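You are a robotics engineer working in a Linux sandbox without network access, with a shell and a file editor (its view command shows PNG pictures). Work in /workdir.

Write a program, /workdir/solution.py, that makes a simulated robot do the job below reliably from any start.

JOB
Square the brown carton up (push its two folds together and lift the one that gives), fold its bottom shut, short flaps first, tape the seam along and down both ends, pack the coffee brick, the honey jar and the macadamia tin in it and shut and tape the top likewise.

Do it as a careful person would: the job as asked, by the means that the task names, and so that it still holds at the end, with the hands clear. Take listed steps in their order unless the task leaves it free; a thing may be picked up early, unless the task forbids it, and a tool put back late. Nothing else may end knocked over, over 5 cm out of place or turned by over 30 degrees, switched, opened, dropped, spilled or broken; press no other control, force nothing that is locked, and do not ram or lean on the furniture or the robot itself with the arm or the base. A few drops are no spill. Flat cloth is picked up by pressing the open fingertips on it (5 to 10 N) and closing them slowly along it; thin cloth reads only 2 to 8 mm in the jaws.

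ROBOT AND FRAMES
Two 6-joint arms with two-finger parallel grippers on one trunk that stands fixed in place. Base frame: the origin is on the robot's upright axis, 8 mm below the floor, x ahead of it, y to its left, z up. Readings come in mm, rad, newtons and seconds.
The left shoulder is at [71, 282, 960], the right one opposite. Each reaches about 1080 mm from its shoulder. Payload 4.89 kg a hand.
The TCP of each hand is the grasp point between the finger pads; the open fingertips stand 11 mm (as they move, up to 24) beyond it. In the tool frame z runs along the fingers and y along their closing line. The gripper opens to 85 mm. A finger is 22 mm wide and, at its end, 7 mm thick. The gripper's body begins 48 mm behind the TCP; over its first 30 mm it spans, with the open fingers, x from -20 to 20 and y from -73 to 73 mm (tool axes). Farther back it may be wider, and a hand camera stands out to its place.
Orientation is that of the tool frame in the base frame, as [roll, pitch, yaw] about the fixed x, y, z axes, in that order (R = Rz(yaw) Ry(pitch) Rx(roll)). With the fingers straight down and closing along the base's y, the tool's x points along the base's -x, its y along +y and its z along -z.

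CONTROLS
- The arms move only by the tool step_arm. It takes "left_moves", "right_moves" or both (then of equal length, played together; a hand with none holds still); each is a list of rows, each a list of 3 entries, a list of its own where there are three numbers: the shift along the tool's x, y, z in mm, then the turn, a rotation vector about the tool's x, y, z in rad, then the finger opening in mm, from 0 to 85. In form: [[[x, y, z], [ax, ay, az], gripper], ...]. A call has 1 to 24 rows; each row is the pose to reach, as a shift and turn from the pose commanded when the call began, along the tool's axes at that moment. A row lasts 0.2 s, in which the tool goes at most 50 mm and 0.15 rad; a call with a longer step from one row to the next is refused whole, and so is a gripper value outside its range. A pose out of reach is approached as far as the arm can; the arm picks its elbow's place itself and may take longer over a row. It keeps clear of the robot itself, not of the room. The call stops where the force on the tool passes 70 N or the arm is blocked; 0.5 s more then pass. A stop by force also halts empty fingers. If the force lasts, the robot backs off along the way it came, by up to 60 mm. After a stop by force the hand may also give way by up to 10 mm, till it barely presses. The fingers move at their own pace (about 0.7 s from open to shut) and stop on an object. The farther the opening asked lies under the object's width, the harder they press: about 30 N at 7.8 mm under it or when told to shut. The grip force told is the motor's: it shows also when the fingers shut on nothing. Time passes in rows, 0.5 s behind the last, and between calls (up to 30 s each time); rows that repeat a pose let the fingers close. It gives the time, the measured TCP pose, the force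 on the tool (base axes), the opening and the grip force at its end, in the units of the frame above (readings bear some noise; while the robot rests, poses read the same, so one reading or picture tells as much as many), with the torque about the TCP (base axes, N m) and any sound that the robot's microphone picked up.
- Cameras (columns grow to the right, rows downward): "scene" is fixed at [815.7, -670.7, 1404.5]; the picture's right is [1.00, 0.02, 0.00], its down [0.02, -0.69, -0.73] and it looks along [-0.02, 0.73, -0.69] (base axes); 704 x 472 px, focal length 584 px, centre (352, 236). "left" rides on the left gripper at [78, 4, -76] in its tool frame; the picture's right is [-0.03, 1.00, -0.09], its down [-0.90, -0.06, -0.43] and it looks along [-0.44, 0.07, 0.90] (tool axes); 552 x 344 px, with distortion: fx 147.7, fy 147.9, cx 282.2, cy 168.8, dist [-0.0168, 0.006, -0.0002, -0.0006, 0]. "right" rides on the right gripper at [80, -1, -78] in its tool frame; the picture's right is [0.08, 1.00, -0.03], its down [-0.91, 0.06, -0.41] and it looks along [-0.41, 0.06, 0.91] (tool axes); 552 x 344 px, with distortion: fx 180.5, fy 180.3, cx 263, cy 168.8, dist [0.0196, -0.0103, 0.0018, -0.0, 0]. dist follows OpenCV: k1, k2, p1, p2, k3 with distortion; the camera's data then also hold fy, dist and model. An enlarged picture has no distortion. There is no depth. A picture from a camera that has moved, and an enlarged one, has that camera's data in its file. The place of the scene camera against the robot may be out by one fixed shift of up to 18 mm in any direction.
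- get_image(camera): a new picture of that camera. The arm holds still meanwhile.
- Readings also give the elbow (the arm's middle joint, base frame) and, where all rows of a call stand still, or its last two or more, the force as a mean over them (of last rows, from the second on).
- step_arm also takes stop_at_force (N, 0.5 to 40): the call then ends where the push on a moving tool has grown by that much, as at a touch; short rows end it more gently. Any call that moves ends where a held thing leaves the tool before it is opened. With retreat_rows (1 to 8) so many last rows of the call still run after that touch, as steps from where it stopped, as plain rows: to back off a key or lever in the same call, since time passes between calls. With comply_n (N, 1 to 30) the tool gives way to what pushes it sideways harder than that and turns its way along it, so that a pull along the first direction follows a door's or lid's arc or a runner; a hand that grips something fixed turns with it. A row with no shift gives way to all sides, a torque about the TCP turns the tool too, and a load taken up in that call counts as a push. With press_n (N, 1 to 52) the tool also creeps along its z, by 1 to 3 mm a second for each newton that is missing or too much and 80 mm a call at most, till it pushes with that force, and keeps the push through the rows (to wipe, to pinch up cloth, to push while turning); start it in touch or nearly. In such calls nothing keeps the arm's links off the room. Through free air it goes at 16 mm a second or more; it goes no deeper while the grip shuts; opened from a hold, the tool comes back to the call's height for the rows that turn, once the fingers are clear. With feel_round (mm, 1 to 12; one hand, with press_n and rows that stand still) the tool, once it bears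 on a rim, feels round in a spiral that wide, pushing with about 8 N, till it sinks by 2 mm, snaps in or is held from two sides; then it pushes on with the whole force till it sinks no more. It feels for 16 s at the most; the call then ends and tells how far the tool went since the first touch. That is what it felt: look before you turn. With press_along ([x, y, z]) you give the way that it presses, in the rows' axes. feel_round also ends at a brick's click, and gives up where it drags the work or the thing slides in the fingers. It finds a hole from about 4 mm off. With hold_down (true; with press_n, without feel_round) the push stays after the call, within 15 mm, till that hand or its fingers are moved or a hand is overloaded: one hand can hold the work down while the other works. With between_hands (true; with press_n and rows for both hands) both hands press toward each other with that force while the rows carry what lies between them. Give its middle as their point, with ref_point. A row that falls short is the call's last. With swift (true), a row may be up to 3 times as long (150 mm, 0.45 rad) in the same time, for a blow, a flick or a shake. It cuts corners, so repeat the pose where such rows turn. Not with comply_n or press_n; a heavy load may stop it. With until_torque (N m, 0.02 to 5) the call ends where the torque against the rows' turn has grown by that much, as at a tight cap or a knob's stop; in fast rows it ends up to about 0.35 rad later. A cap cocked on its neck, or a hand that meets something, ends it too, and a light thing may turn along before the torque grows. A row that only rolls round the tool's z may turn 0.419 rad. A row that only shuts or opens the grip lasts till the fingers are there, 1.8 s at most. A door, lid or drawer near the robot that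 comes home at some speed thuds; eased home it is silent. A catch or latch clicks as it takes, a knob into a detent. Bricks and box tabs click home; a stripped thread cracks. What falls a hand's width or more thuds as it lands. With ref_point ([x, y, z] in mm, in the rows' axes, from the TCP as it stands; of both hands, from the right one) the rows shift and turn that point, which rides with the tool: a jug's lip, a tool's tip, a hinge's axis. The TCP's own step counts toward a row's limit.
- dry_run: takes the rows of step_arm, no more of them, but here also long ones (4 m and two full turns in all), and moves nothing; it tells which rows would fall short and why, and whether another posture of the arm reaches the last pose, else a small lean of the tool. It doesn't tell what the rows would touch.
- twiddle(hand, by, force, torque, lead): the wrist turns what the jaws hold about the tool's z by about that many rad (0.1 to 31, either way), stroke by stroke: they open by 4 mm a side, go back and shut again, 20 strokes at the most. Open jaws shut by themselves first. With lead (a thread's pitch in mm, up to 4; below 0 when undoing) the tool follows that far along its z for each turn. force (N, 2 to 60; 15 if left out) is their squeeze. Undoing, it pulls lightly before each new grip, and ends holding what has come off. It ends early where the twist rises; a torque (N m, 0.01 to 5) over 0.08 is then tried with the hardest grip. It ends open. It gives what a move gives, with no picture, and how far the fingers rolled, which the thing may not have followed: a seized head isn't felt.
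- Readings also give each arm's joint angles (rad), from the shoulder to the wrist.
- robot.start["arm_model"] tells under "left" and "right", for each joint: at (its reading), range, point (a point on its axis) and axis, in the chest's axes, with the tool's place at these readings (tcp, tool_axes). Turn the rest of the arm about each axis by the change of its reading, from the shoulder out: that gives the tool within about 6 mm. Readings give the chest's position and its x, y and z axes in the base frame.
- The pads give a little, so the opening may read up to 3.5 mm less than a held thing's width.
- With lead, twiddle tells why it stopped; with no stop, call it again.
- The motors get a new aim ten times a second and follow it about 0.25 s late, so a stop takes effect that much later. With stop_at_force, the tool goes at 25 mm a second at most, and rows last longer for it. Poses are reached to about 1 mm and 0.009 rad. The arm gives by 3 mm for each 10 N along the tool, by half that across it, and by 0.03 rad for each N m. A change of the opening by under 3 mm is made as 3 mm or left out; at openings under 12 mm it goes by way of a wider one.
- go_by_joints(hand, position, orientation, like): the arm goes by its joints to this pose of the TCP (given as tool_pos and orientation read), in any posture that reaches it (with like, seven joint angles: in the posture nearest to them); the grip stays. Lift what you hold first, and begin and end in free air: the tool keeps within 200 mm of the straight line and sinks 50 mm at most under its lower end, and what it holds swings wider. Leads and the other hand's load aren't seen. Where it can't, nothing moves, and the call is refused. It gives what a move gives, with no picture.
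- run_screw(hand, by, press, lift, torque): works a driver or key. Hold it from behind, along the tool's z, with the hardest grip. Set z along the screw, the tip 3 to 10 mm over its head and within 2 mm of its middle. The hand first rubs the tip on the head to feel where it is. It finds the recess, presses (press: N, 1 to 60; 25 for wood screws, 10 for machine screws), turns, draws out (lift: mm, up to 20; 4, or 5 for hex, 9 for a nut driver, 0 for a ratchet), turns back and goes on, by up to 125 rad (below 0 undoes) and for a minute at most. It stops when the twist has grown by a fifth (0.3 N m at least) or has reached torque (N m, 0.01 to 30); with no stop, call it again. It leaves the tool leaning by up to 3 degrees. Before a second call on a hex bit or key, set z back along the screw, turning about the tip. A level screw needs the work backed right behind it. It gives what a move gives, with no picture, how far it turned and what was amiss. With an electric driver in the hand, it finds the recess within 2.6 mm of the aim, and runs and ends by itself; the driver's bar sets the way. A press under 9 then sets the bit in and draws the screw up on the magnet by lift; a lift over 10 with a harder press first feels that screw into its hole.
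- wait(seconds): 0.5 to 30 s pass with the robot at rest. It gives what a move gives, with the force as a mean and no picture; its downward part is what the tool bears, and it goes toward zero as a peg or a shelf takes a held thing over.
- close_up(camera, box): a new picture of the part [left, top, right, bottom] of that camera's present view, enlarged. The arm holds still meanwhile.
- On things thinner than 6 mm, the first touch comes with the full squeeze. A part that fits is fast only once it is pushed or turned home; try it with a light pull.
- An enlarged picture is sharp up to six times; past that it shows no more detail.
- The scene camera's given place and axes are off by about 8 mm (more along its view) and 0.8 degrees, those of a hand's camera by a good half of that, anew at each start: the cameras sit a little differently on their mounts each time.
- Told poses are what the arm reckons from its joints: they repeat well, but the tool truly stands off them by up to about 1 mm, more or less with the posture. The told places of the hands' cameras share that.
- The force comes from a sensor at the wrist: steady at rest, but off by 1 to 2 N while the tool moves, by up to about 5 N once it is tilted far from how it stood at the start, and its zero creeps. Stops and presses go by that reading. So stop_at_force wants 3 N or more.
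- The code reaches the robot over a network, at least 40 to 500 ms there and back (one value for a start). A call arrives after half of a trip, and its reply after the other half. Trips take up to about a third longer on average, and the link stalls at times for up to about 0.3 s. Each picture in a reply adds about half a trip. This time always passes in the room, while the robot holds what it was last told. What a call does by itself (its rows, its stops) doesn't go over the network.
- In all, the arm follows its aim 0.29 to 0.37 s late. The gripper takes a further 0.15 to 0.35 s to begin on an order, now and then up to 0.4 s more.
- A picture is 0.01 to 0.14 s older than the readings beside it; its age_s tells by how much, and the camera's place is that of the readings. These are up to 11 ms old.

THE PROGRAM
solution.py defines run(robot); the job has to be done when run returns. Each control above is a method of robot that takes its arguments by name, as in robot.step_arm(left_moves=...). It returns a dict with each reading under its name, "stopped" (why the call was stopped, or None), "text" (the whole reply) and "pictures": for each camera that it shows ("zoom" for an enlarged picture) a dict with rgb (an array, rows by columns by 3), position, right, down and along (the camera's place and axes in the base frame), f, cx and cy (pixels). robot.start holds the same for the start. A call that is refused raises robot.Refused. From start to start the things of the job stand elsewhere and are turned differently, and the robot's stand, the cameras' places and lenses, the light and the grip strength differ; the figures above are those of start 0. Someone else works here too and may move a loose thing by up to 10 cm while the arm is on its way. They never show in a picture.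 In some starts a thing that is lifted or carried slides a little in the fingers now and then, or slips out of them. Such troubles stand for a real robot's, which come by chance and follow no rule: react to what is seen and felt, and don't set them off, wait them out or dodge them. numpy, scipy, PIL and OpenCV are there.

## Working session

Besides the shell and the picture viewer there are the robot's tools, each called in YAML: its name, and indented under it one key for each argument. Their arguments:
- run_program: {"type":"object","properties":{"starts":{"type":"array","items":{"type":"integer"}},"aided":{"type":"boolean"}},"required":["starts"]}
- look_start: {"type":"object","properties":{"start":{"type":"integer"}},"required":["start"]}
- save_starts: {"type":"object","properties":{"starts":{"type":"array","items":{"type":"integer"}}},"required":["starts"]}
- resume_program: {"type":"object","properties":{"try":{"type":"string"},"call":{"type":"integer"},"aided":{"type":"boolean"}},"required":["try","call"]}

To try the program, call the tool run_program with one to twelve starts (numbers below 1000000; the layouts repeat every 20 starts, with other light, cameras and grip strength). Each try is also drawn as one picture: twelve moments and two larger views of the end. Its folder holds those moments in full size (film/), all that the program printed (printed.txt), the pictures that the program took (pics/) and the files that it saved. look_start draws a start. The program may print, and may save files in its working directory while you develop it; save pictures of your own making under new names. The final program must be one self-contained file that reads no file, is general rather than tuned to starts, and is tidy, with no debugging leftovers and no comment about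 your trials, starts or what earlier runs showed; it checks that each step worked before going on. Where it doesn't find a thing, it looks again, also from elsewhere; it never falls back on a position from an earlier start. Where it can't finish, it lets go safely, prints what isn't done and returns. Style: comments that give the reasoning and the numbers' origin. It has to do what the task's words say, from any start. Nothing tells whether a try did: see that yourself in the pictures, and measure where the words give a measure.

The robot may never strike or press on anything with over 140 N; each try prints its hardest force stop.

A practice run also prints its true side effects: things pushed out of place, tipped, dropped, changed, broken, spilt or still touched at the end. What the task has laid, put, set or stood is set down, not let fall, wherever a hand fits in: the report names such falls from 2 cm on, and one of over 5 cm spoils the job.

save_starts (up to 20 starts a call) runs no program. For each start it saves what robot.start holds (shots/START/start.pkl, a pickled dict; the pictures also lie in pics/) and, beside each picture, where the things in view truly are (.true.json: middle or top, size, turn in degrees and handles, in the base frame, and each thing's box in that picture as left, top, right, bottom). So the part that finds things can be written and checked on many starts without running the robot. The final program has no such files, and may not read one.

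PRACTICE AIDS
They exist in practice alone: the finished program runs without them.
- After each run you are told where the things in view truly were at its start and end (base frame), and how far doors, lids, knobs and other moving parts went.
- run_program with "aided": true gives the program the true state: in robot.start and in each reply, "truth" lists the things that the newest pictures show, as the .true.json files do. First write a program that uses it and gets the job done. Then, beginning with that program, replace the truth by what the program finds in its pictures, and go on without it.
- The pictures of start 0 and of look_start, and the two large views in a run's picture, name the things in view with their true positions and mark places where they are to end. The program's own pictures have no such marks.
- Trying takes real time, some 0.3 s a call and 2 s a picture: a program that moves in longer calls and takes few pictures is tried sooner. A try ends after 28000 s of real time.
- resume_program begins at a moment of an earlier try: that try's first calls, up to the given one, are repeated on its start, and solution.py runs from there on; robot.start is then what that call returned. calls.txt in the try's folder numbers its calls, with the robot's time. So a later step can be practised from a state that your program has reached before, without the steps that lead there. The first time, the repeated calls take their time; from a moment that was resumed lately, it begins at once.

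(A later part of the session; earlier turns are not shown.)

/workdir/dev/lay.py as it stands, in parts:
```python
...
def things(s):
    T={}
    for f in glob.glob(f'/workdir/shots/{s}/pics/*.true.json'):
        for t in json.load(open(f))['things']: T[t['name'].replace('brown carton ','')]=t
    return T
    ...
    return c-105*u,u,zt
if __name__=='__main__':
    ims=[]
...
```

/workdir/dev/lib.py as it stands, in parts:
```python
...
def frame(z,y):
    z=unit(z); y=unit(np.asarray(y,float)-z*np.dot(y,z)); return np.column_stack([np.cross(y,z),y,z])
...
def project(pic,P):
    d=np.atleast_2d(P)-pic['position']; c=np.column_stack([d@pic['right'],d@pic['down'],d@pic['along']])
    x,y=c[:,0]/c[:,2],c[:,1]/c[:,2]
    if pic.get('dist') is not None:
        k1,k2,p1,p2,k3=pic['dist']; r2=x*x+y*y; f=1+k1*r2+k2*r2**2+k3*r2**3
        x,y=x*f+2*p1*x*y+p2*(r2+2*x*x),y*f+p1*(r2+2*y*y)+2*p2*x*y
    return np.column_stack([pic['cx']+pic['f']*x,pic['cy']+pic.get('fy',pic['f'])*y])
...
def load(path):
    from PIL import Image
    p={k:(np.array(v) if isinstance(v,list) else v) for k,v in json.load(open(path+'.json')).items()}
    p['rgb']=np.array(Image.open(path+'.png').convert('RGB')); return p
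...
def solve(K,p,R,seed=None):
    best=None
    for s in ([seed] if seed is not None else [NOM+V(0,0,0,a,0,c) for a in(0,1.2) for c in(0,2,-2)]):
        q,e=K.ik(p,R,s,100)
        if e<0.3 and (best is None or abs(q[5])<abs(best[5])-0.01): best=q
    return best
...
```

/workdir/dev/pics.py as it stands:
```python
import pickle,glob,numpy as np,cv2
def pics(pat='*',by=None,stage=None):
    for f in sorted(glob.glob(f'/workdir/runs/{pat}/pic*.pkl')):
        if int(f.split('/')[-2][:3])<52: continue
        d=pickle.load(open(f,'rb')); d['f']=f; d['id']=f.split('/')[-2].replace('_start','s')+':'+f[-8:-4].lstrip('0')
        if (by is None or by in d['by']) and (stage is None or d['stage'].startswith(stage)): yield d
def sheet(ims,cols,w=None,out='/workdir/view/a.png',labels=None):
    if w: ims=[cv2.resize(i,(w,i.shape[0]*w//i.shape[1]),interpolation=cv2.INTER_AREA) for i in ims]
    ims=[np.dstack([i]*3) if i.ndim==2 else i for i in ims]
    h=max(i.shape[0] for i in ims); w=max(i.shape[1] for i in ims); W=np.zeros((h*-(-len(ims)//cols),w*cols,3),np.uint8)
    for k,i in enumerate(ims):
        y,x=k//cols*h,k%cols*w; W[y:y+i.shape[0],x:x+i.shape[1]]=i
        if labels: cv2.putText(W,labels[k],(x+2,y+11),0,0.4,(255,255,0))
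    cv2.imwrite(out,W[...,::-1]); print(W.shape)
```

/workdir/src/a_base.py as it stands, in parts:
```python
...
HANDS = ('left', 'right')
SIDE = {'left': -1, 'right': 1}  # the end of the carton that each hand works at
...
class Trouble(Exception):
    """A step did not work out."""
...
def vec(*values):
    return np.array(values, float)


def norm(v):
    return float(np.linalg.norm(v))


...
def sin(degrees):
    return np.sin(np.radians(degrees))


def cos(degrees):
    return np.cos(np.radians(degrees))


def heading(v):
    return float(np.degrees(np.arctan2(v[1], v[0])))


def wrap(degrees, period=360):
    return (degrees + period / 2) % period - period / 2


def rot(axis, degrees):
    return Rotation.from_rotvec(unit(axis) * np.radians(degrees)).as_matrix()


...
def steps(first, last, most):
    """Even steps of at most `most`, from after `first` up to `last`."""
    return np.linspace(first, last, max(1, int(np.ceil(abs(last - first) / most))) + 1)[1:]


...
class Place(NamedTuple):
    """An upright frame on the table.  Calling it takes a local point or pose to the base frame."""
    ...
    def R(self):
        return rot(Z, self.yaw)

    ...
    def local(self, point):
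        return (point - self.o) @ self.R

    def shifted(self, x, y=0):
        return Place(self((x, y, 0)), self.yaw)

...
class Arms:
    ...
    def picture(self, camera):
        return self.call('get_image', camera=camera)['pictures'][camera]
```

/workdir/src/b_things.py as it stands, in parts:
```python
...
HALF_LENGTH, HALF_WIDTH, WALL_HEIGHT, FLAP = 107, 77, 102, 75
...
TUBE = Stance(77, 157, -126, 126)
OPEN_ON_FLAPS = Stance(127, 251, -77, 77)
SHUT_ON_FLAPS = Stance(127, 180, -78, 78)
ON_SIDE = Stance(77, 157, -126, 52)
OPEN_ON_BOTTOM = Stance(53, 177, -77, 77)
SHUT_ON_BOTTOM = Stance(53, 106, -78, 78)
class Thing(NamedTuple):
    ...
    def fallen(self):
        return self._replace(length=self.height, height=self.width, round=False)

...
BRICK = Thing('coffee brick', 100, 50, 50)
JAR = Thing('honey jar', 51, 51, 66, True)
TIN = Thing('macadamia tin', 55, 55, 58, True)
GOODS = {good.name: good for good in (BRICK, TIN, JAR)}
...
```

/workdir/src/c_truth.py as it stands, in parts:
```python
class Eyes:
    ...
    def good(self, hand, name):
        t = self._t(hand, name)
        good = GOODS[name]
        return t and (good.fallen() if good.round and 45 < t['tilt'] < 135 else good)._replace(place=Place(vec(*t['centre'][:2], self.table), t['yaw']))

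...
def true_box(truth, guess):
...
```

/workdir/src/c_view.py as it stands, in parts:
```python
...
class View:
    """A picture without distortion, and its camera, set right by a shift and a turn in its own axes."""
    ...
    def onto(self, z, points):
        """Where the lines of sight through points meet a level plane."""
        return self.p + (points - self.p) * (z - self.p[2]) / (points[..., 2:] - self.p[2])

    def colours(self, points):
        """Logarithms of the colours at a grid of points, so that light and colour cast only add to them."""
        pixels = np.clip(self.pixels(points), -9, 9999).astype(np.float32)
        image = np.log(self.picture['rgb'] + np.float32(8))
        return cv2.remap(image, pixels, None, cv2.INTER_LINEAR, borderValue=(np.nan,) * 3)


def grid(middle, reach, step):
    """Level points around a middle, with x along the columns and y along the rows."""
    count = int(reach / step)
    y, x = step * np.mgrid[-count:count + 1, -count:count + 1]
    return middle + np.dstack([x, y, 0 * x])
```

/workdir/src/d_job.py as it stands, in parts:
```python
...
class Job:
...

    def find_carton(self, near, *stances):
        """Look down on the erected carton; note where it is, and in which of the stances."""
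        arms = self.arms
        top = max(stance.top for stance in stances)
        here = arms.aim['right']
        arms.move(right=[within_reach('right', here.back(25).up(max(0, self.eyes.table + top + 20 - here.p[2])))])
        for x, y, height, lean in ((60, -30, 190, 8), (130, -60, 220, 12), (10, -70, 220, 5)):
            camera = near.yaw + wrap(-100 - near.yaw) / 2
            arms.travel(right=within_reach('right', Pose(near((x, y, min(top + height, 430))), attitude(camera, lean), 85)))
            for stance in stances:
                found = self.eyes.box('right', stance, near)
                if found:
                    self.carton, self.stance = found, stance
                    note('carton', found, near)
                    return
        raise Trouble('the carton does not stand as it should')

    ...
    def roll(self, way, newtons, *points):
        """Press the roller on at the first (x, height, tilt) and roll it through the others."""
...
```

run_program:
  starts: [0,1,2,3,11]
  aided: true

```text
start 0: the program ran to its end; ended at 23 s after 19 calls; force stops 0; side effects: none; picture: runs/054_start0/film.png
truly, at the start (base frame, mm): coffee brick middle [751.0, 225.0, 773.0], turned 48.0 degrees; brown carton inside top [784.0, -52.0, 826.0], turned -98.0 degrees; honey jar middle [999.0, 219.0, 781.0], turned 106.0 degrees; macadamia tin middle [791.0, 84.0, 777.0], turned -27.0 degrees; brown carton back bottom flap middle [718.0, -194.0, 759.0], turned to 0.0 degrees (shut 90.0, open 0.0); brown carton right bottom flap middle [718.0, -224.0, 752.0], turned to -0.0 degrees (shut 90.0, open 0.0); brown carton front bottom flap middle [740.0, -45.0, 749.0], turned to 0.0 degrees (shut 90.0, open 0.0); brown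 carton back wall middle [806.0, -207.0, 759.0], turned to 178.0 degrees (shut 90.0, open 0.0); brown carton left bottom flap middle [749.0, -16.0, 756.0], turned to 0.0 degrees (shut 90.0, open 0.0); brown carton right wall middle [802.0, -237.0, 752.0], turned to 2.0 degrees (shut 90.0, open 0.0)
truly, at the end (base frame, mm): coffee brick middle [751.0, 225.0, 773.0], turned 48.0 degrees; brown carton inside top [784.0, -52.0, 826.0], turned -98.0 degrees; honey jar middle [999.0, 219.0, 781.0], turned 106.0 degrees; macadamia tin middle [791.0, 84.0, 777.0], turned -27.0 degrees; brown carton back wall middle [806.0, -207.0, 759.0], turned to 178.0 degrees (shut 90.0, open 0.0); brown carton right wall middle [802.0, -237.0, 752.0], turned to 2.0 degrees (shut 90.0, open 0.0); brown carton back top flap middle [894.0, -220.0, 759.0], turned to 0.0 degrees (shut 90.0, open 0.0); brown carton right top flap middle [886.0, -249.0, 752.0], turned to -0.0 degrees (shut 90.0, open 0.0); brown carton back bottom flap middle [718.0, -194.0, 759.0], turned to 0.0 degrees (shut 90.0, open 0.0); brown carton right bottom flap middle [718.0, -224.0, 752.0], turned to -0.0 degrees (shut 90.0, open 0.0); brown carton front top flap middle [916.0, -72.0, 749.0], turned to 0.0 degrees (shut 90.0, open 0.0); brown carton left wall middle [833.0, -29.0, 756.0], turned to 2.0 degrees (shut 90.0, open 0.0); brown carton front bottom flap middle [740.0, -45.0, 749.0], turned to 0.0 degrees (shut 90.0, open 0.0); red tape gun middle [882.0, -427.0, 777.0], turned -51.0 degrees; brown carton left top flap middle [917.0, -41.0, 756.0], turned to 0.0 degrees (shut 90.0, open 0.0); brown carton left bottom flap middle [749.0, -16.0, 756.0], turned to 0.0 degrees (shut 90.0, open 0.0)
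truly, parts that move: brown carton back bottom flap turns from 90 (shut) to 0 (open) degrees: 0 at the start, 0 to 0 on the way, 0 at the end; brown carton right bottom flap turns from 90 (shut) to 0 (open) degrees: -0 at the start, -0 to -0 on the way, -0 at the end; brown carton front bottom flap turns from 90 (shut) to 0 (open) degrees: 0 at the start, 0 to 0 on the way, 0 at the end; brown carton back wall turns from 90 (shut) to 0 (open) degrees: 178 at the start, 178 to 178 on the way, 178 at the end; brown carton left bottom flap turns from 90 (shut) to 0 (open) degrees: 0 at the start, 0 to 0 on the way, 0 at the end; brown carton right wall turns from 90 (shut) to 0 (open) degrees: 2 at the start, 2 to 2 on the way, 2 at the end; brown carton back top flap turns from 90 (shut) to 0 (open) degrees: 0 at the start, 0 to 0 on the way, 0 at the end; brown carton right top flap turns from 90 (shut) to 0 (open) degrees: -0 at the start, -0 to -0 on the way, -0 at the end

start 1: the program ran to its end; ended at 20 s after 19 calls; force stops 0; side effects: none; picture: runs/054_start1/film.png
truly, at the start (base frame, mm): brown carton middle [833.0, -103.0, 748.0], turned -79.0 degrees; coffee brick middle [865.0, 186.0, 771.0], turned -40.0 degrees; brown carton inside top [790.0, -111.0, 825.0], turned -79.0 degrees; honey jar middle [874.0, 291.0, 779.0], turned -46.0 degrees; macadamia tin middle [683.0, 143.0, 775.0], turned 77.0 degrees; brown carton back bottom flap middle [774.0, -267.0, 757.0], turned to 0.0 degrees (shut 90.0, open 0.0); brown carton front bottom flap middle [746.0, -119.0, 748.0], turned to 0.0 degrees (shut 90.0, open 0.0); brown carton left bottom flap middle [744.0, -89.0, 755.0], turned to 0.0 degrees (shut 90.0,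 open 0.0); brown carton back wall middle [861.0, -250.0, 757.0], turned to 178.0 degrees (shut 90.0, open 0.0); brown carton left wall middle [828.0, -73.0, 755.0], turned to 2.0 degrees (shut 90.0, open 0.0)
truly, at the end (base frame, mm): brown carton middle [833.0, -103.0, 748.0], turned -79.0 degrees; coffee brick middle [865.0, 186.0, 771.0], turned -40.0 degrees; brown carton inside top [790.0, -111.0, 825.0], turned -79.0 degrees; honey jar middle [874.0, 291.0, 779.0], turned -46.0 degrees; macadamia tin middle [683.0, 143.0, 775.0], turned 77.0 degrees; brown carton back bottom flap middle [774.0, -267.0, 757.0], turned to 0.0 degrees (shut 90.0, open 0.0); brown carton back wall middle [861.0, -250.0, 757.0], turned to 178.0 degrees (shut 90.0, open 0.0); brown carton back top flap middle [948.0, -234.0, 757.0], turned to 0.0 degrees (shut 90.0, open 0.0); brown carton front bottom flap middle [746.0, -119.0, 748.0], turned to 0.0 degrees (shut 90.0, open 0.0); brown carton left bottom flap middle [744.0, -89.0, 755.0], turned to 0.0 degrees (shut 90.0, open 0.0); brown carton left wall middle [828.0, -73.0, 755.0], turned to 2.0 degrees (shut 90.0, open 0.0); brown carton front top flap middle [921.0, -87.0, 748.0], turned to 0.0 degrees (shut 90.0, open 0.0); brown carton left top flap middle [911.0, -58.0, 755.0], turned to 0.0 degrees (shut 90.0, open 0.0); red tape gun middle [894.0, -505.0, 775.0], turned 8.0 degrees; carton leaflet middle [1191.0, -112.0, 879.0], turned -103.0 degrees
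truly, parts that move: brown carton back bottom flap turns from 90 (shut) to 0 (open) degrees: 0 at the start, 0 to 0 on the way, 0 at the end; brown carton front bottom flap turns from 90 (shut) to 0 (open) degrees: 0 at the start, 0 to 0 on the way, 0 at the end; brown carton left bottom flap turns from 90 (shut) to 0 (open) degrees: 0 at the start, 0 to 0 on the way, 0 at the end; brown carton back wall turns from 90 (shut) to 0 (open) degrees: 178 at the start, 178 to 178 on the way, 178 at the end; brown carton left wall turns from 90 (shut) to 0 (open) degrees: 2 at the start, 2 to 2 on the way, 2 at the end; brown carton back top flap turns from 90 (shut) to 0 (open) degrees: 0 at the start, 0 to 0 on the way, 0 at the end; brown carton front top flap turns from 90 (shut) to 0 (open) degrees: 0 at the start, 0 to 0 on the way, 0 at the end; brown carton left top flap turns from 90 (shut) to 0 (open) degrees: 0 at the start, 0 to 0 on the way, 0 at the end

start 2: the program ran to its end; ended at 16 s after 19 calls; force stops 0; side effects: none; picture: runs/054_start2/film.png
truly, at the start (base frame, mm): brown carton middle [781.0, 54.0, 736.0], turned -100.0 degrees; coffee brick middle [982.0, 121.0, 759.0], turned 39.0 degrees; brown carton inside top [737.0, 62.0, 812.0], turned -100.0 degrees; honey jar middle [755.0, 301.0, 767.0], turned 167.0 degrees; macadamia tin middle [825.0, 204.0, 763.0], turned 177.0 degrees; brown carton back bottom flap middle [667.0, -77.0, 745.0], turned to 0.0 degrees (shut 90.0, open 0.0); brown carton right bottom flap middle [665.0, -107.0, 738.0], turned to -0.0 degrees (shut 90.0, open 0.0); brown carton right wall middle [749.0, -123.0, 738.0], turned to 2.0 degrees (shut 90.0, open 0.0); brown carton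 back wall middle [754.0, -93.0, 745.0], turned to 178.0 degrees (shut 90.0, open 0.0); brown carton front bottom flap middle [694.0, 70.0, 736.0], turned to 0.0 degrees (shut 90.0, open 0.0); brown carton left bottom flap middle [703.0, 99.0, 742.0], turned to 0.0 degrees (shut 90.0, open 0.0); brown carton right top flap middle [832.0, -138.0, 738.0], turned to -0.0 degrees (shut 90.0, open 0.0); brown carton back top flap middle [842.0, -109.0, 745.0], turned to 0.0 degrees (shut 90.0, open 0.0)
truly, at the end (base frame, mm): brown carton middle [781.0, 54.0, 736.0], turned -100.0 degrees; coffee brick middle [982.0, 121.0, 759.0], turned 39.0 degrees; brown carton inside top [737.0, 62.0, 812.0], turned -100.0 degrees; honey jar middle [755.0, 301.0, 767.0], turned 167.0 degrees; macadamia tin middle [825.0, 204.0, 763.0], turned 177.0 degrees; red tape gun middle [837.0, -361.0, 763.0], turned -30.0 degrees; brown carton back top flap middle [842.0, -109.0, 745.0], turned to 0.0 degrees (shut 90.0, open 0.0); brown carton back wall middle [754.0, -93.0, 745.0], turned to 178.0 degrees (shut 90.0, open 0.0); brown carton left wall middle [787.0, 84.0, 742.0], turned to 2.0 degrees (shut 90.0, open 0.0); brown carton left bottom flap middle [703.0, 99.0, 742.0], turned to 0.0 degrees (shut 90.0, open 0.0); brown carton left top flap middle [870.0, 68.0, 742.0], turned to 0.0 degrees (shut 90.0, open 0.0); brown carton right bottom flap middle [665.0, -107.0, 738.0], turned to -0.0 degrees (shut 90.0, open 0.0); brown carton front bottom flap middle [694.0, 70.0, 736.0], turned to 0.0 degrees (shut 90.0, open 0.0); brown carton back bottom flap middle [667.0, -77.0, 745.0], turned to 0.0 degrees (shut 90.0, open 0.0); brown carton front top flap middle [869.0, 38.0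, 736.0], turned to 0.0 degrees (shut 90.0, open 0.0); carton leaflet middle [1135.0, -157.0, 866.0], turned -95.0 degrees
truly, parts that move: brown carton back bottom flap turns from 90 (shut) to 0 (open) degrees: 0 at the start, 0 to 0 on the way, 0 at the end; brown carton right bottom flap turns from 90 (shut) to 0 (open) degrees: -0 at the start, -0 to -0 on the way, -0 at the end; brown carton right wall turns from 90 (shut) to 0 (open) degrees: 2 at the start, 2 to 2 on the way, 2 at the end; brown carton back wall turns from 90 (shut) to 0 (open) degrees: 178 at the start, 178 to 178 on the way, 178 at the end; brown carton front bottom flap turns from 90 (shut) to 0 (open) degrees: 0 at the start, 0 to 0 on the way, 0 at the end; brown carton left bottom flap turns from 90 (shut) to 0 (open) degrees: 0 at the start, 0 to 0 on the way, 0 at the end; brown carton right top flap turns from 90 (shut) to 0 (open) degrees: -0 at the start, -0 to -0 on the way, -0 at the end; brown carton back top flap turns from 90 (shut) to 0 (open) degrees: 0 at the start, 0 to 0 on the way, 0 at the end

start 3: the program ran to its end; ended at 21 s after 19 calls; force stops 0; side effects: none; picture: runs/054_start3/film.png
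truly, at the start (base frame, mm): brown carton middle [818.0, -220.0, 735.0], turned -81.0 degrees; coffee brick middle [1037.0, 107.0, 758.0], turned 65.0 degrees; brown carton inside top [774.0, -227.0, 812.0], turned -81.0 degrees; honey jar middle [850.0, 18.0, 766.0], turned 121.0 degrees; macadamia tin middle [850.0, 164.0, 762.0], turned -151.0 degrees; brown carton left bottom flap middle [730.0, -204.0, 742.0], turned to 0.0 degrees (shut 90.0, open 0.0); brown carton front bottom flap middle [731.0, -234.0, 735.0], turned to 0.0 degrees (shut 90.0, open 0.0); brown carton back bottom flap middle [755.0, -382.0, 744.0], turned to 0.0 degrees (shut 90.0, open 0.0); brown carton right bottom flap middle [763.0, -411.0, 738.0], turned to -0.0 degrees (shut 90.0, open 0.0); brown carton left wall middle [814.0, -190.0, 742.0], turned to 2.0 degrees (shut 90.0, open 0.0); brown carton back wall middle [842.0, -368.0, 744.0], turned to 178.0 degrees (shut 90.0, open 0.0)
truly, at the end (base frame, mm): brown carton middle [818.0, -220.0, 735.0], turned -81.0 degrees; coffee brick middle [1037.0, 107.0, 758.0], turned 65.0 degrees; brown carton inside top [774.0, -227.0, 812.0], turned -81.0 degrees; honey jar middle [850.0, 18.0, 766.0], turned 121.0 degrees; macadamia tin middle [850.0, 164.0, 762.0], turned -151.0 degrees; brown carton left wall middle [814.0, -190.0, 742.0], turned to 2.0 degrees (shut 90.0, open 0.0); brown carton left bottom flap middle [730.0, -204.0, 742.0], turned to 0.0 degrees (shut 90.0, open 0.0); brown carton front bottom flap middle [731.0, -234.0, 735.0], turned to 0.0 degrees (shut 90.0, open 0.0); brown carton left top flap middle [898.0, -177.0, 742.0], turned to 0.0 degrees (shut 90.0, open 0.0); brown carton front top flap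 middle [906.0, -206.0, 735.0], turned to 0.0 degrees (shut 90.0, open 0.0); brown carton back wall middle [842.0, -368.0, 744.0], turned to 178.0 degrees (shut 90.0, open 0.0); brown carton back bottom flap middle [755.0, -382.0, 744.0], turned to 0.0 degrees (shut 90.0, open 0.0); brown carton back top flap middle [930.0, -354.0, 744.0], turned to 0.0 degrees (shut 90.0, open 0.0); brown carton right wall middle [847.0, -398.0, 738.0], turned to 2.0 degrees (shut 90.0, open 0.0); brown carton right bottom flap middle [763.0, -411.0, 738.0], turned to -0.0 degrees (shut 90.0, open 0.0); brown carton right top flap middle [931.0, -384.0, 738.0], turned to -0.0 degrees (shut 90.0, open 0.0)
truly, parts that move: brown carton left bottom flap turns from 90 (shut) to 0 (open) degrees: 0 at the start, 0 to 0 on the way, 0 at the end; brown carton front bottom flap turns from 90 (shut) to 0 (open) degrees: 0 at the start, 0 to 0 on the way, 0 at the end; brown carton back bottom flap turns from 90 (shut) to 0 (open) degrees: 0 at the start, 0 to 0 on the way, 0 at the end; brown carton right bottom flap turns from 90 (shut) to 0 (open) degrees: -0 at the start, -0 to -0 on the way, -0 at the end; brown carton left wall turns from 90 (shut) to 0 (open) degrees: 2 at the start, 2 to 2 on the way, 2 at the end; brown carton back wall turns from 90 (shut) to 0 (open) degrees: 178 at the start, 178 to 178 on the way, 178 at the end; brown carton left top flap turns from 90 (shut) to 0 (open) degrees: 0 at the start, 0 to 0 on the way, 0 at the end; brown carton front top flap turns from 90 (shut) to 0 (open) degrees: 0 at the start, 0 to 0 on the way, 0 at the end

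start 11: the program ran to its end; ended at 19 s after 19 calls; force stops 0; side effects: none; picture: runs/054_start11/film.png
truly, at the start (base frame, mm): brown carton middle [839.0, -120.0, 734.0], turned -87.0 degrees; coffee brick middle [837.0, 145.0, 757.0], turned 69.0 degrees; brown carton inside top [794.0, -122.0, 811.0], turned -87.0 degrees; honey jar middle [736.0, 98.0, 765.0], turned -69.0 degrees; macadamia tin middle [984.0, 182.0, 761.0], turned 29.0 degrees; brown carton back bottom flap middle [758.0, -274.0, 743.0], turned to 0.0 degrees (shut 90.0, open 0.0); brown carton right bottom flap middle [764.0, -304.0, 737.0], turned to -0.0 degrees (shut 90.0, open 0.0); brown carton back wall middle [847.0, -270.0, 743.0], turned to 178.0 degrees (shut 90.0, open 0.0); brown carton front bottom flap middle [750.0, -125.0, 734.0], turned to 0.0 degrees (shut 90.0, open 0.0); brown carton right wall middle [848.0, -300.0, 737.0], turned to 2.0 degrees (shut 90.0, open 0.0); brown carton left bottom flap middle [753.0, -94.0, 740.0], turned to 0.0 degrees (shut 90.0, open 0.0); brown carton left wall middle [837.0, -90.0, 740.0], turned to 2.0 degrees (shut 90.0, open 0.0); brown carton right top flap middle [933.0, -295.0, 737.0], turned to -0.0 degrees (shut 90.0, open 0.0); brown carton back top flap middle [936.0, -265.0, 743.0], turned to 0.0 degrees (shut 90.0, open 0.0)
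truly, at the end (base frame, mm): brown carton middle [839.0, -120.0, 734.0], turned -87.0 degrees; coffee brick middle [837.0, 145.0, 757.0], turned 69.0 degrees; brown carton inside top [794.0, -122.0, 811.0], turned -87.0 degrees; honey jar middle [736.0, 98.0, 765.0], turned -69.0 degrees; macadamia tin middle [984.0, 182.0, 761.0], turned 29.0 degrees; brown carton back wall middle [847.0, -270.0, 743.0], turned to 178.0 degrees (shut 90.0, open 0.0); brown carton back bottom flap middle [758.0, -274.0, 743.0], turned to 0.0 degrees (shut 90.0, open 0.0); brown carton right wall middle [848.0, -300.0, 737.0], turned to 2.0 degrees (shut 90.0, open 0.0); brown carton right bottom flap middle [764.0, -304.0, 737.0], turned to -0.0 degrees (shut 90.0, open 0.0); brown carton back top flap middle [936.0, -265.0, 743.0], turned to 0.0 degrees (shut 90.0, open 0.0); brown carton front bottom flap middle [750.0, -125.0, 734.0], turned to 0.0 degrees (shut 90.0, open 0.0); brown carton left wall middle [837.0, -90.0, 740.0], turned to 2.0 degrees (shut 90.0, open 0.0); brown carton left bottom flap middle [753.0, -94.0, 740.0], turned to 0.0 degrees (shut 90.0, open 0.0); brown carton right top flap middle [933.0, -295.0, 737.0], turned to -0.0 degrees (shut 90.0, open 0.0); brown carton front top flap middle [928.0, -115.0, 734.0], turned to 0.0 degrees (shut 90.0, open 0.0); brown carton left top flap middle [922.0, -86.0, 740.0], turned to 0.0 degrees (shut 90.0, open 0.0)
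truly, parts that move: brown carton back bottom flap turns from 90 (shut) to 0 (open) degrees: 0 at the start, 0 to 0 on the way, 0 at the end; brown carton right bottom flap turns from 90 (shut) to 0 (open) degrees: -0 at the start, -0 to -0 on the way, -0 at the end; brown carton back wall turns from 90 (shut) to 0 (open) degrees: 178 at the start, 178 to 178 on the way, 178 at the end; brown carton front bottom flap turns from 90 (shut) to 0 (open) degrees: 0 at the start, 0 to 0 on the way, 0 at the end; brown carton right wall turns from 90 (shut) to 0 (open) degrees: 2 at the start, 2 to 2 on the way, 2 at the end; brown carton left bottom flap turns from 90 (shut) to 0 (open) degrees: 0 at the start, 0 to 0 on the way, 0 at the end; brown carton left wall turns from 90 (shut) to 0 (open) degrees: 2 at the start, 2 to 2 on the way, 2 at the end; brown carton right top flap turns from 90 (shut) to 0 (open) degrees: -0 at the start, -0 to -0 on the way, -0 at the end
```

```bash
cd /workdir && cat >> src/c_view.py <<'E'


def track(views, middle):
    """Follow marks in the table's grain through the views; gives their pixels, and where each was found."""
    points, patch, reach = grid(middle, 200, 1), 16, 46
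    plans = [np.nan_to_num(view.colours(points).sum(axis=2)) for view in views]
    plans = [np.tanh(5 * (cv2.GaussianBlur(plan, None, 1) - cv2.GaussianBlur(plan, None, 4))) for plan in plans]
    marks = cv2.goodFeaturesToTrack(plans[-1][reach:-reach, reach:-reach], 300, 0.01, 12, blockSize=15)
    pixels, found = np.zeros((len(views), len(marks), 2)), np.zeros((len(views), len(marks)), bool)
    for (i, plan), (k, (x, y)) in product(enumerate(plans), enumerate(marks[:, 0].astype(int) + reach)):
        fits = cv2.matchTemplate(plan[y - reach:y + reach + 1, x - reach:x + reach + 1],
                                 plans[-1][y - patch:y + patch + 1, x - patch:x + patch + 1], cv2.TM_CCOEFF_NORMED)
        _, best, _, (column, row) = cv2.minMaxLoc(fits)
        pixels[i, k] = views[i].pixels(points[y + row + patch - reach, x + column + patch - reach])
        found[i, k] = best > 0.6
    kept = found.sum(axis=0) >= 4
    return pixels[:, kept], found[:, kept]


def calibrate(pictures, middle):
    """The correction of a camera with which its rays to each mark meet, and the table's height by them."""
    pixels, found = track([View(picture) for picture in pictures], middle)

    def meet(correction):
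        views = [View(picture, correction) for picture in pictures]
        rays = np.array([view.rays(seen) for view, seen in zip(views, pixels)])
        eyes = np.array([view.p for view in views])[:, None, :, None]
        across = (np.eye(3) - rays[..., None] * rays[..., None, :]) * found[..., None, None]
        marks = np.linalg.solve(across.sum(axis=0), (across @ eyes).sum(axis=0))
        return marks[:, 2, 0], (across @ (marks - eyes))[..., 0]

    correction = np.zeros(6)
    for most in (4, 2, 2):
        if found.shape[1] < 10:
            raise Trouble('the table shows too little to set the cameras by')
        # The second part weighs the correction against the usual error of 4 mm and 0.4 degrees.
        correction = least_squares(lambda c: np.append(meet(c)[1], c / np.repeat((4, 0.4), 3)), correction, loss='soft_l1').x
        heights, misses = meet(correction)
        kept = np.abs(misses).max(axis=(0, 2)) < most
        pixels, found = pixels[:, kept], found[:, kept]
    if DEBUG: print(len(kept), misses[:, kept].std().round(2), np.percentile(heights[kept], (5, 25, 50, 75)) - DEBUG, end=' ')
    return correction, np.percentile(heights[kept], 25)
E
cat > dev/cal.py <<'E'
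import sys,time; sys.path.insert(0,'/workdir/dev')
from pics import *
import lay
exec(''.join(open(f'/workdir/src/{p}.py').read() for p in('a_base','b_things','c_view')))
C={}; ims=[]
np.set_printoptions(precision=2)
for s in (0,1,2,3,11):
    o=pickle.load(open(f'runs/054_start{s}/cal.pkl','rb')); DEBUG=zt=lay.things(s)['honey jar']['foot_top_z'][0]
    for h in HANDS:
        t=time.time(); mid=vec(830,-SIDE[h]*230,739)
        c,z=calibrate([d['pic'] for d in o[h]],mid); C[s,h]=c+np.r_[View(o[h][0]['pic']).R[2]*(zt-z),0,0,0]
        print(s,h,c,round(z-zt,1),round(time.time()-t,1),max(d['moved'] for d in o[h]).__round__(1),max(d['off'] for d in o[h]).__round__(1))
        if s==3: ims+=[d['pic']['rgb'] for d in o[h]]
print([(d['box'],d['pic']['rgb'].shape,d['pic']['f']) for d in o['left']])
print({k:(v if isinstance(v,str) else (v['rgb'].shape,v['f'],v['cx'])) for k,v in o.items() if k[0]=='['})
pickle.dump(C,open('state/corr.pkl','wb')); sheet(ims,5,280)
E
python3 dev/cal.py
```

```text
194 0.22 [-2.94 -2.77 -2.08 -1.37] 0 left [-6.86 -2.2   4.99 -0.09  0.18 -0.07] -2.8 0.2 0.0 2.0
175 0.27 [-1.76  6.23 10.18 11.19] 0 right [ 3.23  1.07  4.08  0.4  -0.01  0.33] 6.2 0.2 0.0 1.9
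148 0.28 [-0.23  0.36  1.07  4.7 ] 1 left [-0.36 -0.38  9.99  0.02 -0.07 -0.05] 0.4 0.2 0.0 2.0
233 0.26 [ 0.95 10.56 12.96 13.75] 1 right [ 2.09  0.39  4.3   0.19 -0.01  0.36] 10.6 0.2 0.0 1.7
143 0.28 [0.63 1.53 2.78 6.27] 2 left [-3.66 -0.61  5.84  0.21  0.38 -0.2 ] 1.5 0.2 0.0 1.8
184 0.31 [-3.16 -1.6  -0.17  8.38] 2 right [-3.78 -1.22 -6.91 -0.12 -0.02  0.19] -1.6 0.2 0.0 1.5
243 0.25 [-2.11 -0.42  0.67  1.2 ] 3 left [ 0.07  3.74 -1.25 -0.12  0.37 -0.6 ] -0.4 0.2 0.0 2.1
187 0.27 [ 0.72  7.37 11.33 12.02] 3 right [-2.88 -0.72  8.27  0.07  0.03 -0.23] 7.4 0.2 0.0 1.5
183 0.26 [-0.6   0.05  1.11  2.02] 11 left [  3.86  -3.41 -15.96  -0.3   -0.24  -0.12] 0.1 0.2 0.0 1.5
189 0.24 [ 0.97 10.61 12.6  13.04] 11 right [-0.73  4.2  -6.73 -0.23  0.48 -0.21] 10.6 0.2 0.0 1.6
[([172, 7, 417, 218], (347, 552, 3), 376.0), ([172, 10, 454, 293], (347, 552, 3), 278.6), ([141, 7, 386, 219], (347, 552, 3), 373.3), ([87, 0, 390, 207], (347, 552, 3), 374.6), ([174, 83, 388, 286], (347, 552, 3), 395.1)]
{'[0, 0, 552, 344]': ((347, 552, 3), 197.9, 293.2), '[200, 20, 300, 320]': ((347, 552, 3), 266.5, 315.8), '[100, 100, 500, 150]': ((347, 552, 3), 314.2, 253.1), '[260, 160, 275, 170]': ((347, 552, 3), 2516.6, 458.8)}
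(352, 1400, 3)
```

```bash
cd /workdir && python3 - <<'E'
import sys; sys.path.insert(0,'/workdir/dev')
from pics import *
from lib import *
np.set_printoptions(precision=2)
rng=np.random.default_rng(0)
for run in('053_start1','052_start11'):
  for cam in('left','right'):
    o=[]
    for d in pics(run):
        if d['cam']!=cam: continue
        p=d['pic']; P=np.c_[rng.uniform(700,1000,900),rng.uniform(-700,390,900),np.full(900,740)]
        uv=project(p,P).astype(int); ok=(uv[:,0]>=100)&(uv[:,0]<450)&(uv[:,1]>=0)&(uv[:,1]<200)&((P-p['position'])@p['along']>100)
        if ok.sum()>60 and 'roller' not in d['by']: t=np.log(p['rgb'][uv[ok,1],uv[ok,0]]+8.); o.append(np.median(np.c_[np.diff(t),t[:,1]],axis=0))
    print(run,cam,np.percentile(o,[0,25,50,75,100],axis=0).T.round(2).tolist())
E
```

```text
053_start1 left [[-0.2, -0.18, -0.15, -0.15, -0.13], [-0.36, -0.35, -0.35, -0.32, -0.27], [4.16, 4.76, 4.91, 4.97, 5.05]]
053_start1 right [[-0.26, -0.23, -0.22, -0.21, -0.2], [-0.34, -0.32, -0.31, -0.3, -0.29], [4.66, 4.82, 4.96, 5.0, 5.1]]
052_start11 left [[-0.18, -0.17, -0.16, -0.16, -0.16], [-0.31, -0.29, -0.29, -0.29, -0.28], [4.53, 5.08, 5.16, 5.24, 5.28]]
052_start11 right [[-0.27, -0.25, -0.25, -0.24, -0.24], [-0.17, -0.16, -0.15, -0.15, -0.14], [4.87, 5.01, 5.12, 5.18, 5.3]]<stdin>:12: RuntimeWarning: invalid value encountered in cast
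```

```bash
cd /workdir && python3 - <<'E'
s=open('src/c_view.py').read()
a=s.index("    if DEBUG: print")
s=s[:a]+'''    heights = np.sort(heights[kept])  # many marks lie on the carton; the lowest layer is the table
    return correction, np.median(heights[np.abs(heights - heights[4]) < 4])


def hues(colours):
    """Green against red, and blue against green."""
    return np.diff(colours, axis=-1)


def edge_field(colours):
    """Edges as vectors of the doubled angle, which near length 1 where they stand out of the grain."""
    planes = np.dstack([colours[..., 1], hues(colours)])
    slopes = cv2.Sobel(planes, -1, 1, 0) + 1j * cv2.Sobel(planes, -1, 0, 1)
    grain = np.nanmedian(np.abs(slopes), axis=(0, 1)) + 0.01
    doubled = np.nan_to_num((slopes / grain) ** 2).sum(axis=2)
    doubled /= np.abs(doubled) + SAT
    return cv2.GaussianBlur(np.dstack([doubled.real, doubled.imag]), None, 1)


def likeness(hue, paint):
    """From 0 to 1, how much hues (taken against the table's) are like a paint's."""
    ratio = np.nan_to_num(hue @ (1, 1j) / complex(*paint))
    return np.clip(2 * ratio.real - 2.5 * np.abs(ratio.imag), 0, 1).astype(np.float32)


def stencils(view, shape, place, step, sides):
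    """The edges and the area that a shape there shows, in the plane of its top; with or without its sides."""
    half = int(shape.radius * 1.2 / step + 30 / step)
    edges, area = np.zeros((2 * half + 1,) * 2 + (2,), np.float32), np.zeros((2 * half + 1,) * 2, np.float32)

    def flatten(points):
        points = view.onto(place.o[2] + shape.height, place(points)) if sides else place(points)
        return ((points - place.o)[:, :2] / step + half).astype(np.float32)

    outlines = [cv2.convexHull(flatten(solid))[:, 0] for solid in shape.solids]
    for outline in outlines:
        cv2.fillConvexPoly(area, np.rint(outline).astype(np.int32), 1)
    for line in outlines + [flatten(rim) for rim in shape.rims]:
        for a, b in zip(line, np.roll(line, 1, axis=0)):
            doubled = 2 * (heading(b - a) + 90)
            cv2.line(edges, np.rint(16 * a).astype(int), np.rint(16 * b).astype(int), (cos(doubled), sin(doubled)), shift=4)
    return edges / np.linalg.norm(edges, axis=2).sum(), area / area.sum()


def match(view, wood, shape, near, reach, turns, step):
    """The places within reach of `near` where a shape fits best, as (score, place), best first."""
    pairs = [stencils(view, shape, near._replace(yaw=near.yaw + turn), step, reach < 150) for turn in turns]
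    count = int(reach / step)
    colours = view.colours(grid(near.o + shape.height * Z, (count + len(pairs[0][0]) / 2) * step, step))
    if np.isnan(colours).mean() > 0.9:
        return []
    field = edge_field(colours)
    scores = np.array([cv2.matchTemplate(field, edges, cv2.TM_CCORR) for edges, _ in pairs])
    if shape.paint:
        painted = likeness(hues(colours) - wood, shape.paint)
        scores *= np.minimum(1, [0.2 + 1.5 * cv2.matchTemplate(painted, area, cv2.TM_CCORR) for _, area in pairs])
    points, best, peaks = grid(near.o, reach, step), scores.max(axis=0), []
    for _ in range(3):
        row, column = np.unravel_index(best.argmax(), best.shape)
        peaks.append((best[row, column], Place(points[row, column], near.yaw + turns[scores[:, row, column].argmax()])))
        best[np.linalg.norm(points - points[row, column], axis=2) < 30] = -1
    return peaks


def settle(view, wood, shape, near):
    """The score and the exact place of a shape that lies about there."""
    score, turn = 0, 100 / shape.radius * (shape.period > 0)
    for reach, count, step in ((26, 4, 2), (3, 3, 0.7)):
        turns = np.unique(turn * step / 2 * np.arange(-count, count + 1))
        score, near = next(iter(match(view, wood, shape, near, reach, turns, step)), (0, near))
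        if step == 2: first = score
    return first, near
SAT = 12
'''
s=s.replace('''        image = np.log(self.picture['rgb'] + np.float32(8))
''','''        spacing = np.median(np.linalg.norm(pixels[1:, 1:] - pixels[:-1, :-1], axis=2))
        image = cv2.GaussianBlur(np.log(self.picture['rgb'] + np.float32(8)), None, np.clip(spacing / 3, 0.7, 2))
''')
open('src/c_view.py','w').write(s)
s=open('src/b_things.py').read()
s+='''

class Shape(NamedTuple):
    """How a thing looks from above, in its own frame."""
    height: float  # of the face that shows most
    period: float  # the turn after which it looks the same; 0 for any
    solids: list  # the corners of its convex parts
    rims: list  # further edges
    paint: tuple = None  # the solids' hues against the table's

    @property
    def radius(self):
        return np.linalg.norm(np.vstack(self.solids + self.rims)[:, :2], axis=1).max()


def oblong(left, right, near, far, *heights):
    return vec(*[(x, y, z) for z in heights for x, y in ((left, near), (right, near), (right, far), (left, far))])


def circle(x, y, radius, *heights):
    return vec(*[(x + radius * cos(a), y + radius * sin(a), z) for z in heights for a in range(0, 360, 12)])


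PAINTS = {BRICK.name: (0.5, 0.12), JAR.name: (-0.08, -0.3), TIN.name: (0.3, 0.42)}
RED = (-0.55, 0.25)


def good_shape(good):
    whole, x, y = GOODS[good.name], good.length / 2, good.width / 2
    if good.round:
        return Shape(good.height, 0, [circle(0, 0, y, 0, good.height)], [circle(0, 0, y, good.height)], PAINTS[good.name])
    if whole.round:
        return Shape(y, 180, [circle(-y, 0, y, -x, x) @ rot(Y, -90)], [], PAINTS[good.name])
    return Shape(good.height, 180, [oblong(-x, x, -y, y, 0, good.height)], [oblong(-x, x, -y, y, good.height)], PAINTS[good.name])


def carton_shape(stance):
    outline = (-HALF_LENGTH - 1, HALF_LENGTH + 1, stance.near, stance.far)
    return Shape(stance.top, 180, [oblong(*outline, 0, stance.top)], [oblong(*outline, stance.top)])


FLAT_SHAPE = Shape(10, 360, [oblong(-180, 180, -126, 126, 10)],
                   [oblong(-180, 180, -50, 50, 10), oblong(-33, -27, 52, 126, 12), oblong(-33, -27, -126, -52, 12)])
HUB, HUB_RADIUS = vec(36, 7, 54), 38
GUN_SHAPE = Shape(52, 360, [circle(36, 7, 38, 54), oblong(-153, -25, -31, -9, 12, 46)], [circle(36, 7, 55, 53)])
'''
open('src/b_things.py','w').write(s)
E
sed -i 's/DEBUG=zt/zt/' dev/cal.py; python3 dev/cal.py | head -10 | cut -c1-70
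cat > dev/vt.py <<'E'
"offline test of the matchers on old wide pictures"
import sys,time; sys.path.insert(0,'/workdir/dev')
from pics import *
import lay,warnings
exec(''.join(open(f'/workdir/src/{p}.py').read() for p in('a_base','b_things','c_view','c_truth')))
C=pickle.load(open('state/corr.pkl','rb')); WOOD={}
for s in (0,1,2,3,11):
    o=pickle.load(open(f'runs/054_start{s}/cal.pkl','rb'))
    for h in HANDS: WOOD[s,h]=np.nanmedian([hues(View(d['pic']).colours(grid(vec(860,-SIDE[h]*230,739),160,8))) for d in o[h]],axis=(0,1,2))
def pin(p):
    K=np.array([[p['f'],0,p['cx']-.5],[0,p['fy'],p['cy']-.5],[0,0,1]]); K2=K.copy(); K2[1,1]=p['f']
    return dict(p,rgb=cv2.undistort(p['rgb'],K,p['dist'],None,K2))
def cases(kind):
    for d in pics('05[23]*',by=kind):
        s=int(d['id'][4:].split(':')[0]); zt=lay.things(s)['honey jar']['foot_top_z'][0]; v=View(pin(d['pic']),C[s,d['cam']]); w=WOOD[s,d['cam']]
        L={t['name'].replace('brown carton ',''):t for t in d['truth']}; P=lambda t:Place(vec(*t['centre'][:2],zt),t['yaw'])
        mid=v.onto(zt,v.p+v.rays(vec(276,110)))
        if kind=='good':
            for n in GOODS:
                if n in L and L[n]['foot_top_z'][0]<zt+3 and 30<v.pixels(vec(*L[n]['centre']))[1]<200 and np.abs(P(L[n]).o-mid).max()<280: yield d['id']+n[0],v,w,good_shape(GOODS[n]),P(L[n]),Place(mid,0),300,GOODS[n]
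        if kind=='flat' and 'left wall' in L:
            a,b=vec(*L['left wall']['centre']),vec(*L['back wall']['centre']); yield d['id'],v,w,FLAT_SHAPE,Place(vec(*a[:2],zt),heading(b-a)).shifted(105),Place(mid,-100),300,None
        if kind=='gun' and 'red tape gun' in d['T']: yield d['id'],v,w,GUN_SHAPE,P(d['T']['red tape gun']),Place(mid,0),300,None
        if kind=='box' and s!=2 and 'find_carton' in d['by']:
            h=L.get('left wall',L.get('right wall'))['centre'][2]-zt; o,yaw=true_box(d['truth'],vec(805,-45,zt+h)); e='bottom' if h>60 else 'top'; shut=d['T'][f'back {e} flap']['now']>60
            st=(OPEN_ON_FLAPS,SHUT_ON_FLAPS)[shut] if h>100 else (TUBE,ON_SIDE)[shut] if h>60 else (OPEN_ON_BOTTOM,SHUT_ON_BOTTOM)[shut]
            t=Place(vec(*o[:2],zt),-75+wrap(yaw+75,180)); yield d['id']+f' {st.top}{st.far}',v,w,carton_shape(st),t,t.shifted(20,-30),130,st
def draw(v,shape,pl,size=190):
    step=shape.radius*2.9/size; g=grid(pl.o+shape.height*Z,step*size/2,step); im=np.clip(np.nan_to_num(np.exp(v.colours(g))-8),0,255).astype(np.uint8)
    f=lambda q:((v.onto(pl.o[2]+shape.height,pl(q))-g[0,0])[:,:2]/step).astype(np.float32); o=im.copy()
    for l in [cv2.convexHull(f(q))[:,0] for q in shape.solids]+[f(q) for q in shape.rims]: cv2.polylines(o,[np.rint(l*16).astype(np.int32)],True,(0,255,255),1,cv2.LINE_AA,4)
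    return cv2.addWeighted(im,.65,o,.35,0)
if __name__=='__main__':
  ims=[];lab=[]
  for kind in sys.argv[1:]:
    rows={}; seen=set()
    for id,v,w,shape,t,near,reach,x in cases(kind):
        key=(id[:5],tuple(v.p.round(-1)),tuple(t.o.round()),shape.height)
        if key in seen: continue
        seen.add(key); t0=time.time(); span={'flat':60,'box':40}.get(kind,shape.period/2); step=3 if kind=='good' else 4
        pk=match(v,w,shape,near,reach,steps(-span,span,130*step/shape.radius),step)
        F=[settle(v,w,shape,p) for _,p in pk]; ok=[norm(p.o-t.o)<15 for _,p in F]; i=ok.index(True) if any(ok) else -1
        sc,p=F[max(i,0)]; e=t.local(p.o); ey=wrap(p.yaw-t.yaw,shape.period) if shape.period else 0
        alt=max([f[0] for f,k in zip(F,ok) if not k]+[0]); oth=0
        if kind=='good' and x.round: oth=max(settle(v,w,good_shape(x.fallen()),p._replace(yaw=y))[0] for y in range(0,180,20))
        rows.setdefault(kind+(id[-1] if kind=='good' else id.split()[-1] if kind=='box' else ''),[]).append((i,pk[max(i,0)][0],sc,alt,oth,e[0],e[1],ey,time.time()-t0))
        if i!=0 or norm(e)>4 or oth>sc: print(id,i,np.round([sc,alt,oth],2),e[:2].round(1),round(ey,1)); ims.append(draw(v,shape,F[0][1])); lab.append(id)
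    for k,r in rows.items():
        r=np.array(r); print(k,len(r),' '.join(f'{n} {np.min(c):.2g}/{np.median(c):.2g}/{np.max(c):.2g}' for n,c in zip('coarse score alt oth ex ey eyaw t'.split(),r[r[:,0]>=0].T[1:]) if len(c)))
  if ims: sheet(ims[:24],8,labels=lab)
E
python3 dev/vt.py good flat gun box 2>&1 | tail -60
```

```text
0 left [-6.79 -2.17  4.99 -0.09  0.17 -0.07] -2.1 0.2 0.0 2.0
0 right [ 3.34  0.74  4.18  0.35 -0.02  0.33] -1.2 0.2 0.0 1.9
1 left [-0.36 -0.42  9.93  0.01 -0.07 -0.06] 0.5 0.2 0.0 2.0
1 right [2.04 0.1  4.17 0.15 0.   0.37] 1.4 0.2 0.0 1.7
2 left [-3.92 -0.59  5.89  0.21  0.42 -0.22] 2.3 0.2 0.0 1.8
2 right [-3.41 -1.27 -6.97 -0.14 -0.08  0.23] -1.1 0.2 0.0 1.5
3 left [ 0.14  3.73 -1.32 -0.12  0.35 -0.59] -0.3 0.2 0.0 2.1
3 right [-2.74 -0.5   8.3   0.11  0.02 -0.25] 1.6 0.2 0.0 1.5
11 left [  3.84  -3.27 -15.93  -0.28  -0.23  -0.12] 0.7 0.2 0.0 1.5
11 right [-0.67  4.25 -6.87 -0.22  0.47 -0.23] 0.4 0.2 0.0 1.6
053s0:11h 1 [0.7 0.3 0.8] [-0.7  1. ] 0
053s0:28h 1 [0.7 0.4 0.8] [-0.8  0.9] 0
053s1:18m 0 [0.7 0.2 0.8] [-0.6 -0.9] 0
053s2:32m 0 [0.4 0.2 0.5] [-0.8  3.5] 0
053s2:32h -1 [0.3 0.3 0.2] [-388.    64.4] 0
goodc 21 coarse 0.61/0.74/0.82 score 0.67/0.75/0.85 alt 0/0/0.59 oth 0/0/0 ex -1.3/-0.048/1.6 ey -1.4/0.099/1.3 eyaw -0.63/0.23/0.86 t 0.34/0.36/0.38
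goodh 17 coarse 0.41/0.64/0.79 score 0.54/0.69/0.77 alt 0.11/0.19/0.41 oth 0.25/0.47/0.77 ex -1.5/-0.32/0.48 ey -1.1/0.43/1.1 eyaw 0/0/0 t 0.6/0.63/0.67
goodm 20 coarse 0.26/0.85/0.88 score 0.37/0.89/0.92 alt 0.17/0.32/0.52 oth 0.46/0.69/0.85 ex -0.78/-0.038/1.3 ey -1/0.13/3.5 eyaw 0/0/0 t 0.6/0.62/0.66
Traceback (most recent call last):
  File "/workdir/dev/vt.py", line 37, in <module>
    for id,v,w,shape,t,near,reach,x in cases(kind):
                                       ~~~~~^^^^^^
  File "/workdir/dev/vt.py", line 22, in cases
    a,b=vec(*L['left wall']['centre']),vec(*L['back wall']['centre']); yield d['id'],v,w,FLAT_SHAPE,Place(vec(*a[:2],zt),heading(b-a)).shifted(105),Place(mid,-100),300,None
                                            ~^^^^^^^^^^^^^
KeyError: 'back wall'
```

```bash
cd /workdir && sed -i "s/if kind=='flat' and 'left wall' in L:/if kind=='flat' and 'left wall' in L and 'back wall' in L:/" dev/vt.py; python3 dev/vt.py flat gun box 2>&1 | tail -60
```

```text
052s11:8 0 [0.2 0.2 0. ] [ 0.5 -5.8] 0.1
052s11:70 1 [0.3 0.3 0. ] [-0.5 -0.8] 0.1
flat 25 coarse 0.22/0.3/0.4 score 0.24/0.36/0.44 alt 0.16/0.21/0.28 oth 0/0/0 ex -0.87/0.55/2.7 ey -5.8/-1.2/0.25 eyaw -0.4/0.26/0.58 t 1.3/1.4/1.5
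gun 17 coarse 0.69/0.75/0.8 score 0.78/0.83/0.87 alt 0.52/0.61/0.64 oth 0/0/0 ex -1/1.1/1.8 ey 1.1/2.6/3.2 eyaw -0.26/0.19/0.75 t 1/1.1/1.1
052s11:101 157126 0 [0.5 0.4 0. ] [4.  0.7] 0.6
052s11:104 157126 0 [0.4 0.  0. ] [4. 2.] 0.0
052s11:232 18078 1 [0.4 0.4 0. ] [ 2.2 -0.7] 1.4
053s0:89 157126 0 [0.5 0.3 0. ] [5.6 0.1] -0.6
053s0:92 157126 0 [0.5 0.4 0. ] [5.6 0.1] -0.2
053s1:87 157126 0 [0.4 0.2 0. ] [4.6 0.3] -0.4
053s1:328 17777 0 [0.5 0.3 0. ] [1.8 4.4] -1.2
053s3:100 157126 0 [0.5 0.4 0. ] [ 5.3 -0. ] 0.0
053s3:103 157126 0 [0.5 0.  0. ] [4.  0.7] 0.0
box157126 8 coarse 0.35/0.43/0.47 score 0.34/0.46/0.5 alt 0/0.29/0.39 oth 0/0/0 ex 3.3/4.3/5.6 ey -1.2e-15/0.51/2 eyaw -0.63/0/0.63 t 0.77/0.79/0.83
box25177 8 coarse 0.36/0.43/0.49 score 0.39/0.43/0.51 alt 0.24/0.31/0.4 oth 0/0/0 ex -1.8/2/3 ey -1.7/0.76/2.1 eyaw -0.39/1.2/1.9 t 0.53/0.55/0.56
box18078 3 coarse 0.37/0.43/0.43 score 0.41/0.45/0.47 alt 0.37/0.38/0.41 oth 0/0/0 ex 1.8/2.2/2.4 ey -0.7/-0.56/-0.18 eyaw 0.89/1.2/1.4 t 0.54/0.56/0.59
box15752 2 coarse 0.45/0.45/0.45 score 0.47/0.48/0.5 alt 0/0.15/0.3 oth 0/0/0 ex 0.43/1.1/1.7 ey -1.3/-0.9/-0.54 eyaw -1/-0.5/0.03 t 0.78/0.79/0.81
box17777 5 coarse 0.43/0.49/0.53 score 0.43/0.5/0.52 alt 0.35/0.36/0.43 oth 0/0/0 ex 1.1/1.4/2 ey 0.77/1.3/4.4 eyaw -1.2/-0.62/0.4 t 0.53/0.57/0.58
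box10678 1 coarse 0.38/0.38/0.38 score 0.41/0.41/0.41 alt 0.38/0.38/0.38 oth 0/0/0 ex 1.4/1.4/1.4 ey -0.45/-0.45/-0.45 eyaw -0.63/-0.63/-0.63 t 0.57/0.57/0.57
(382, 1528, 3)
```

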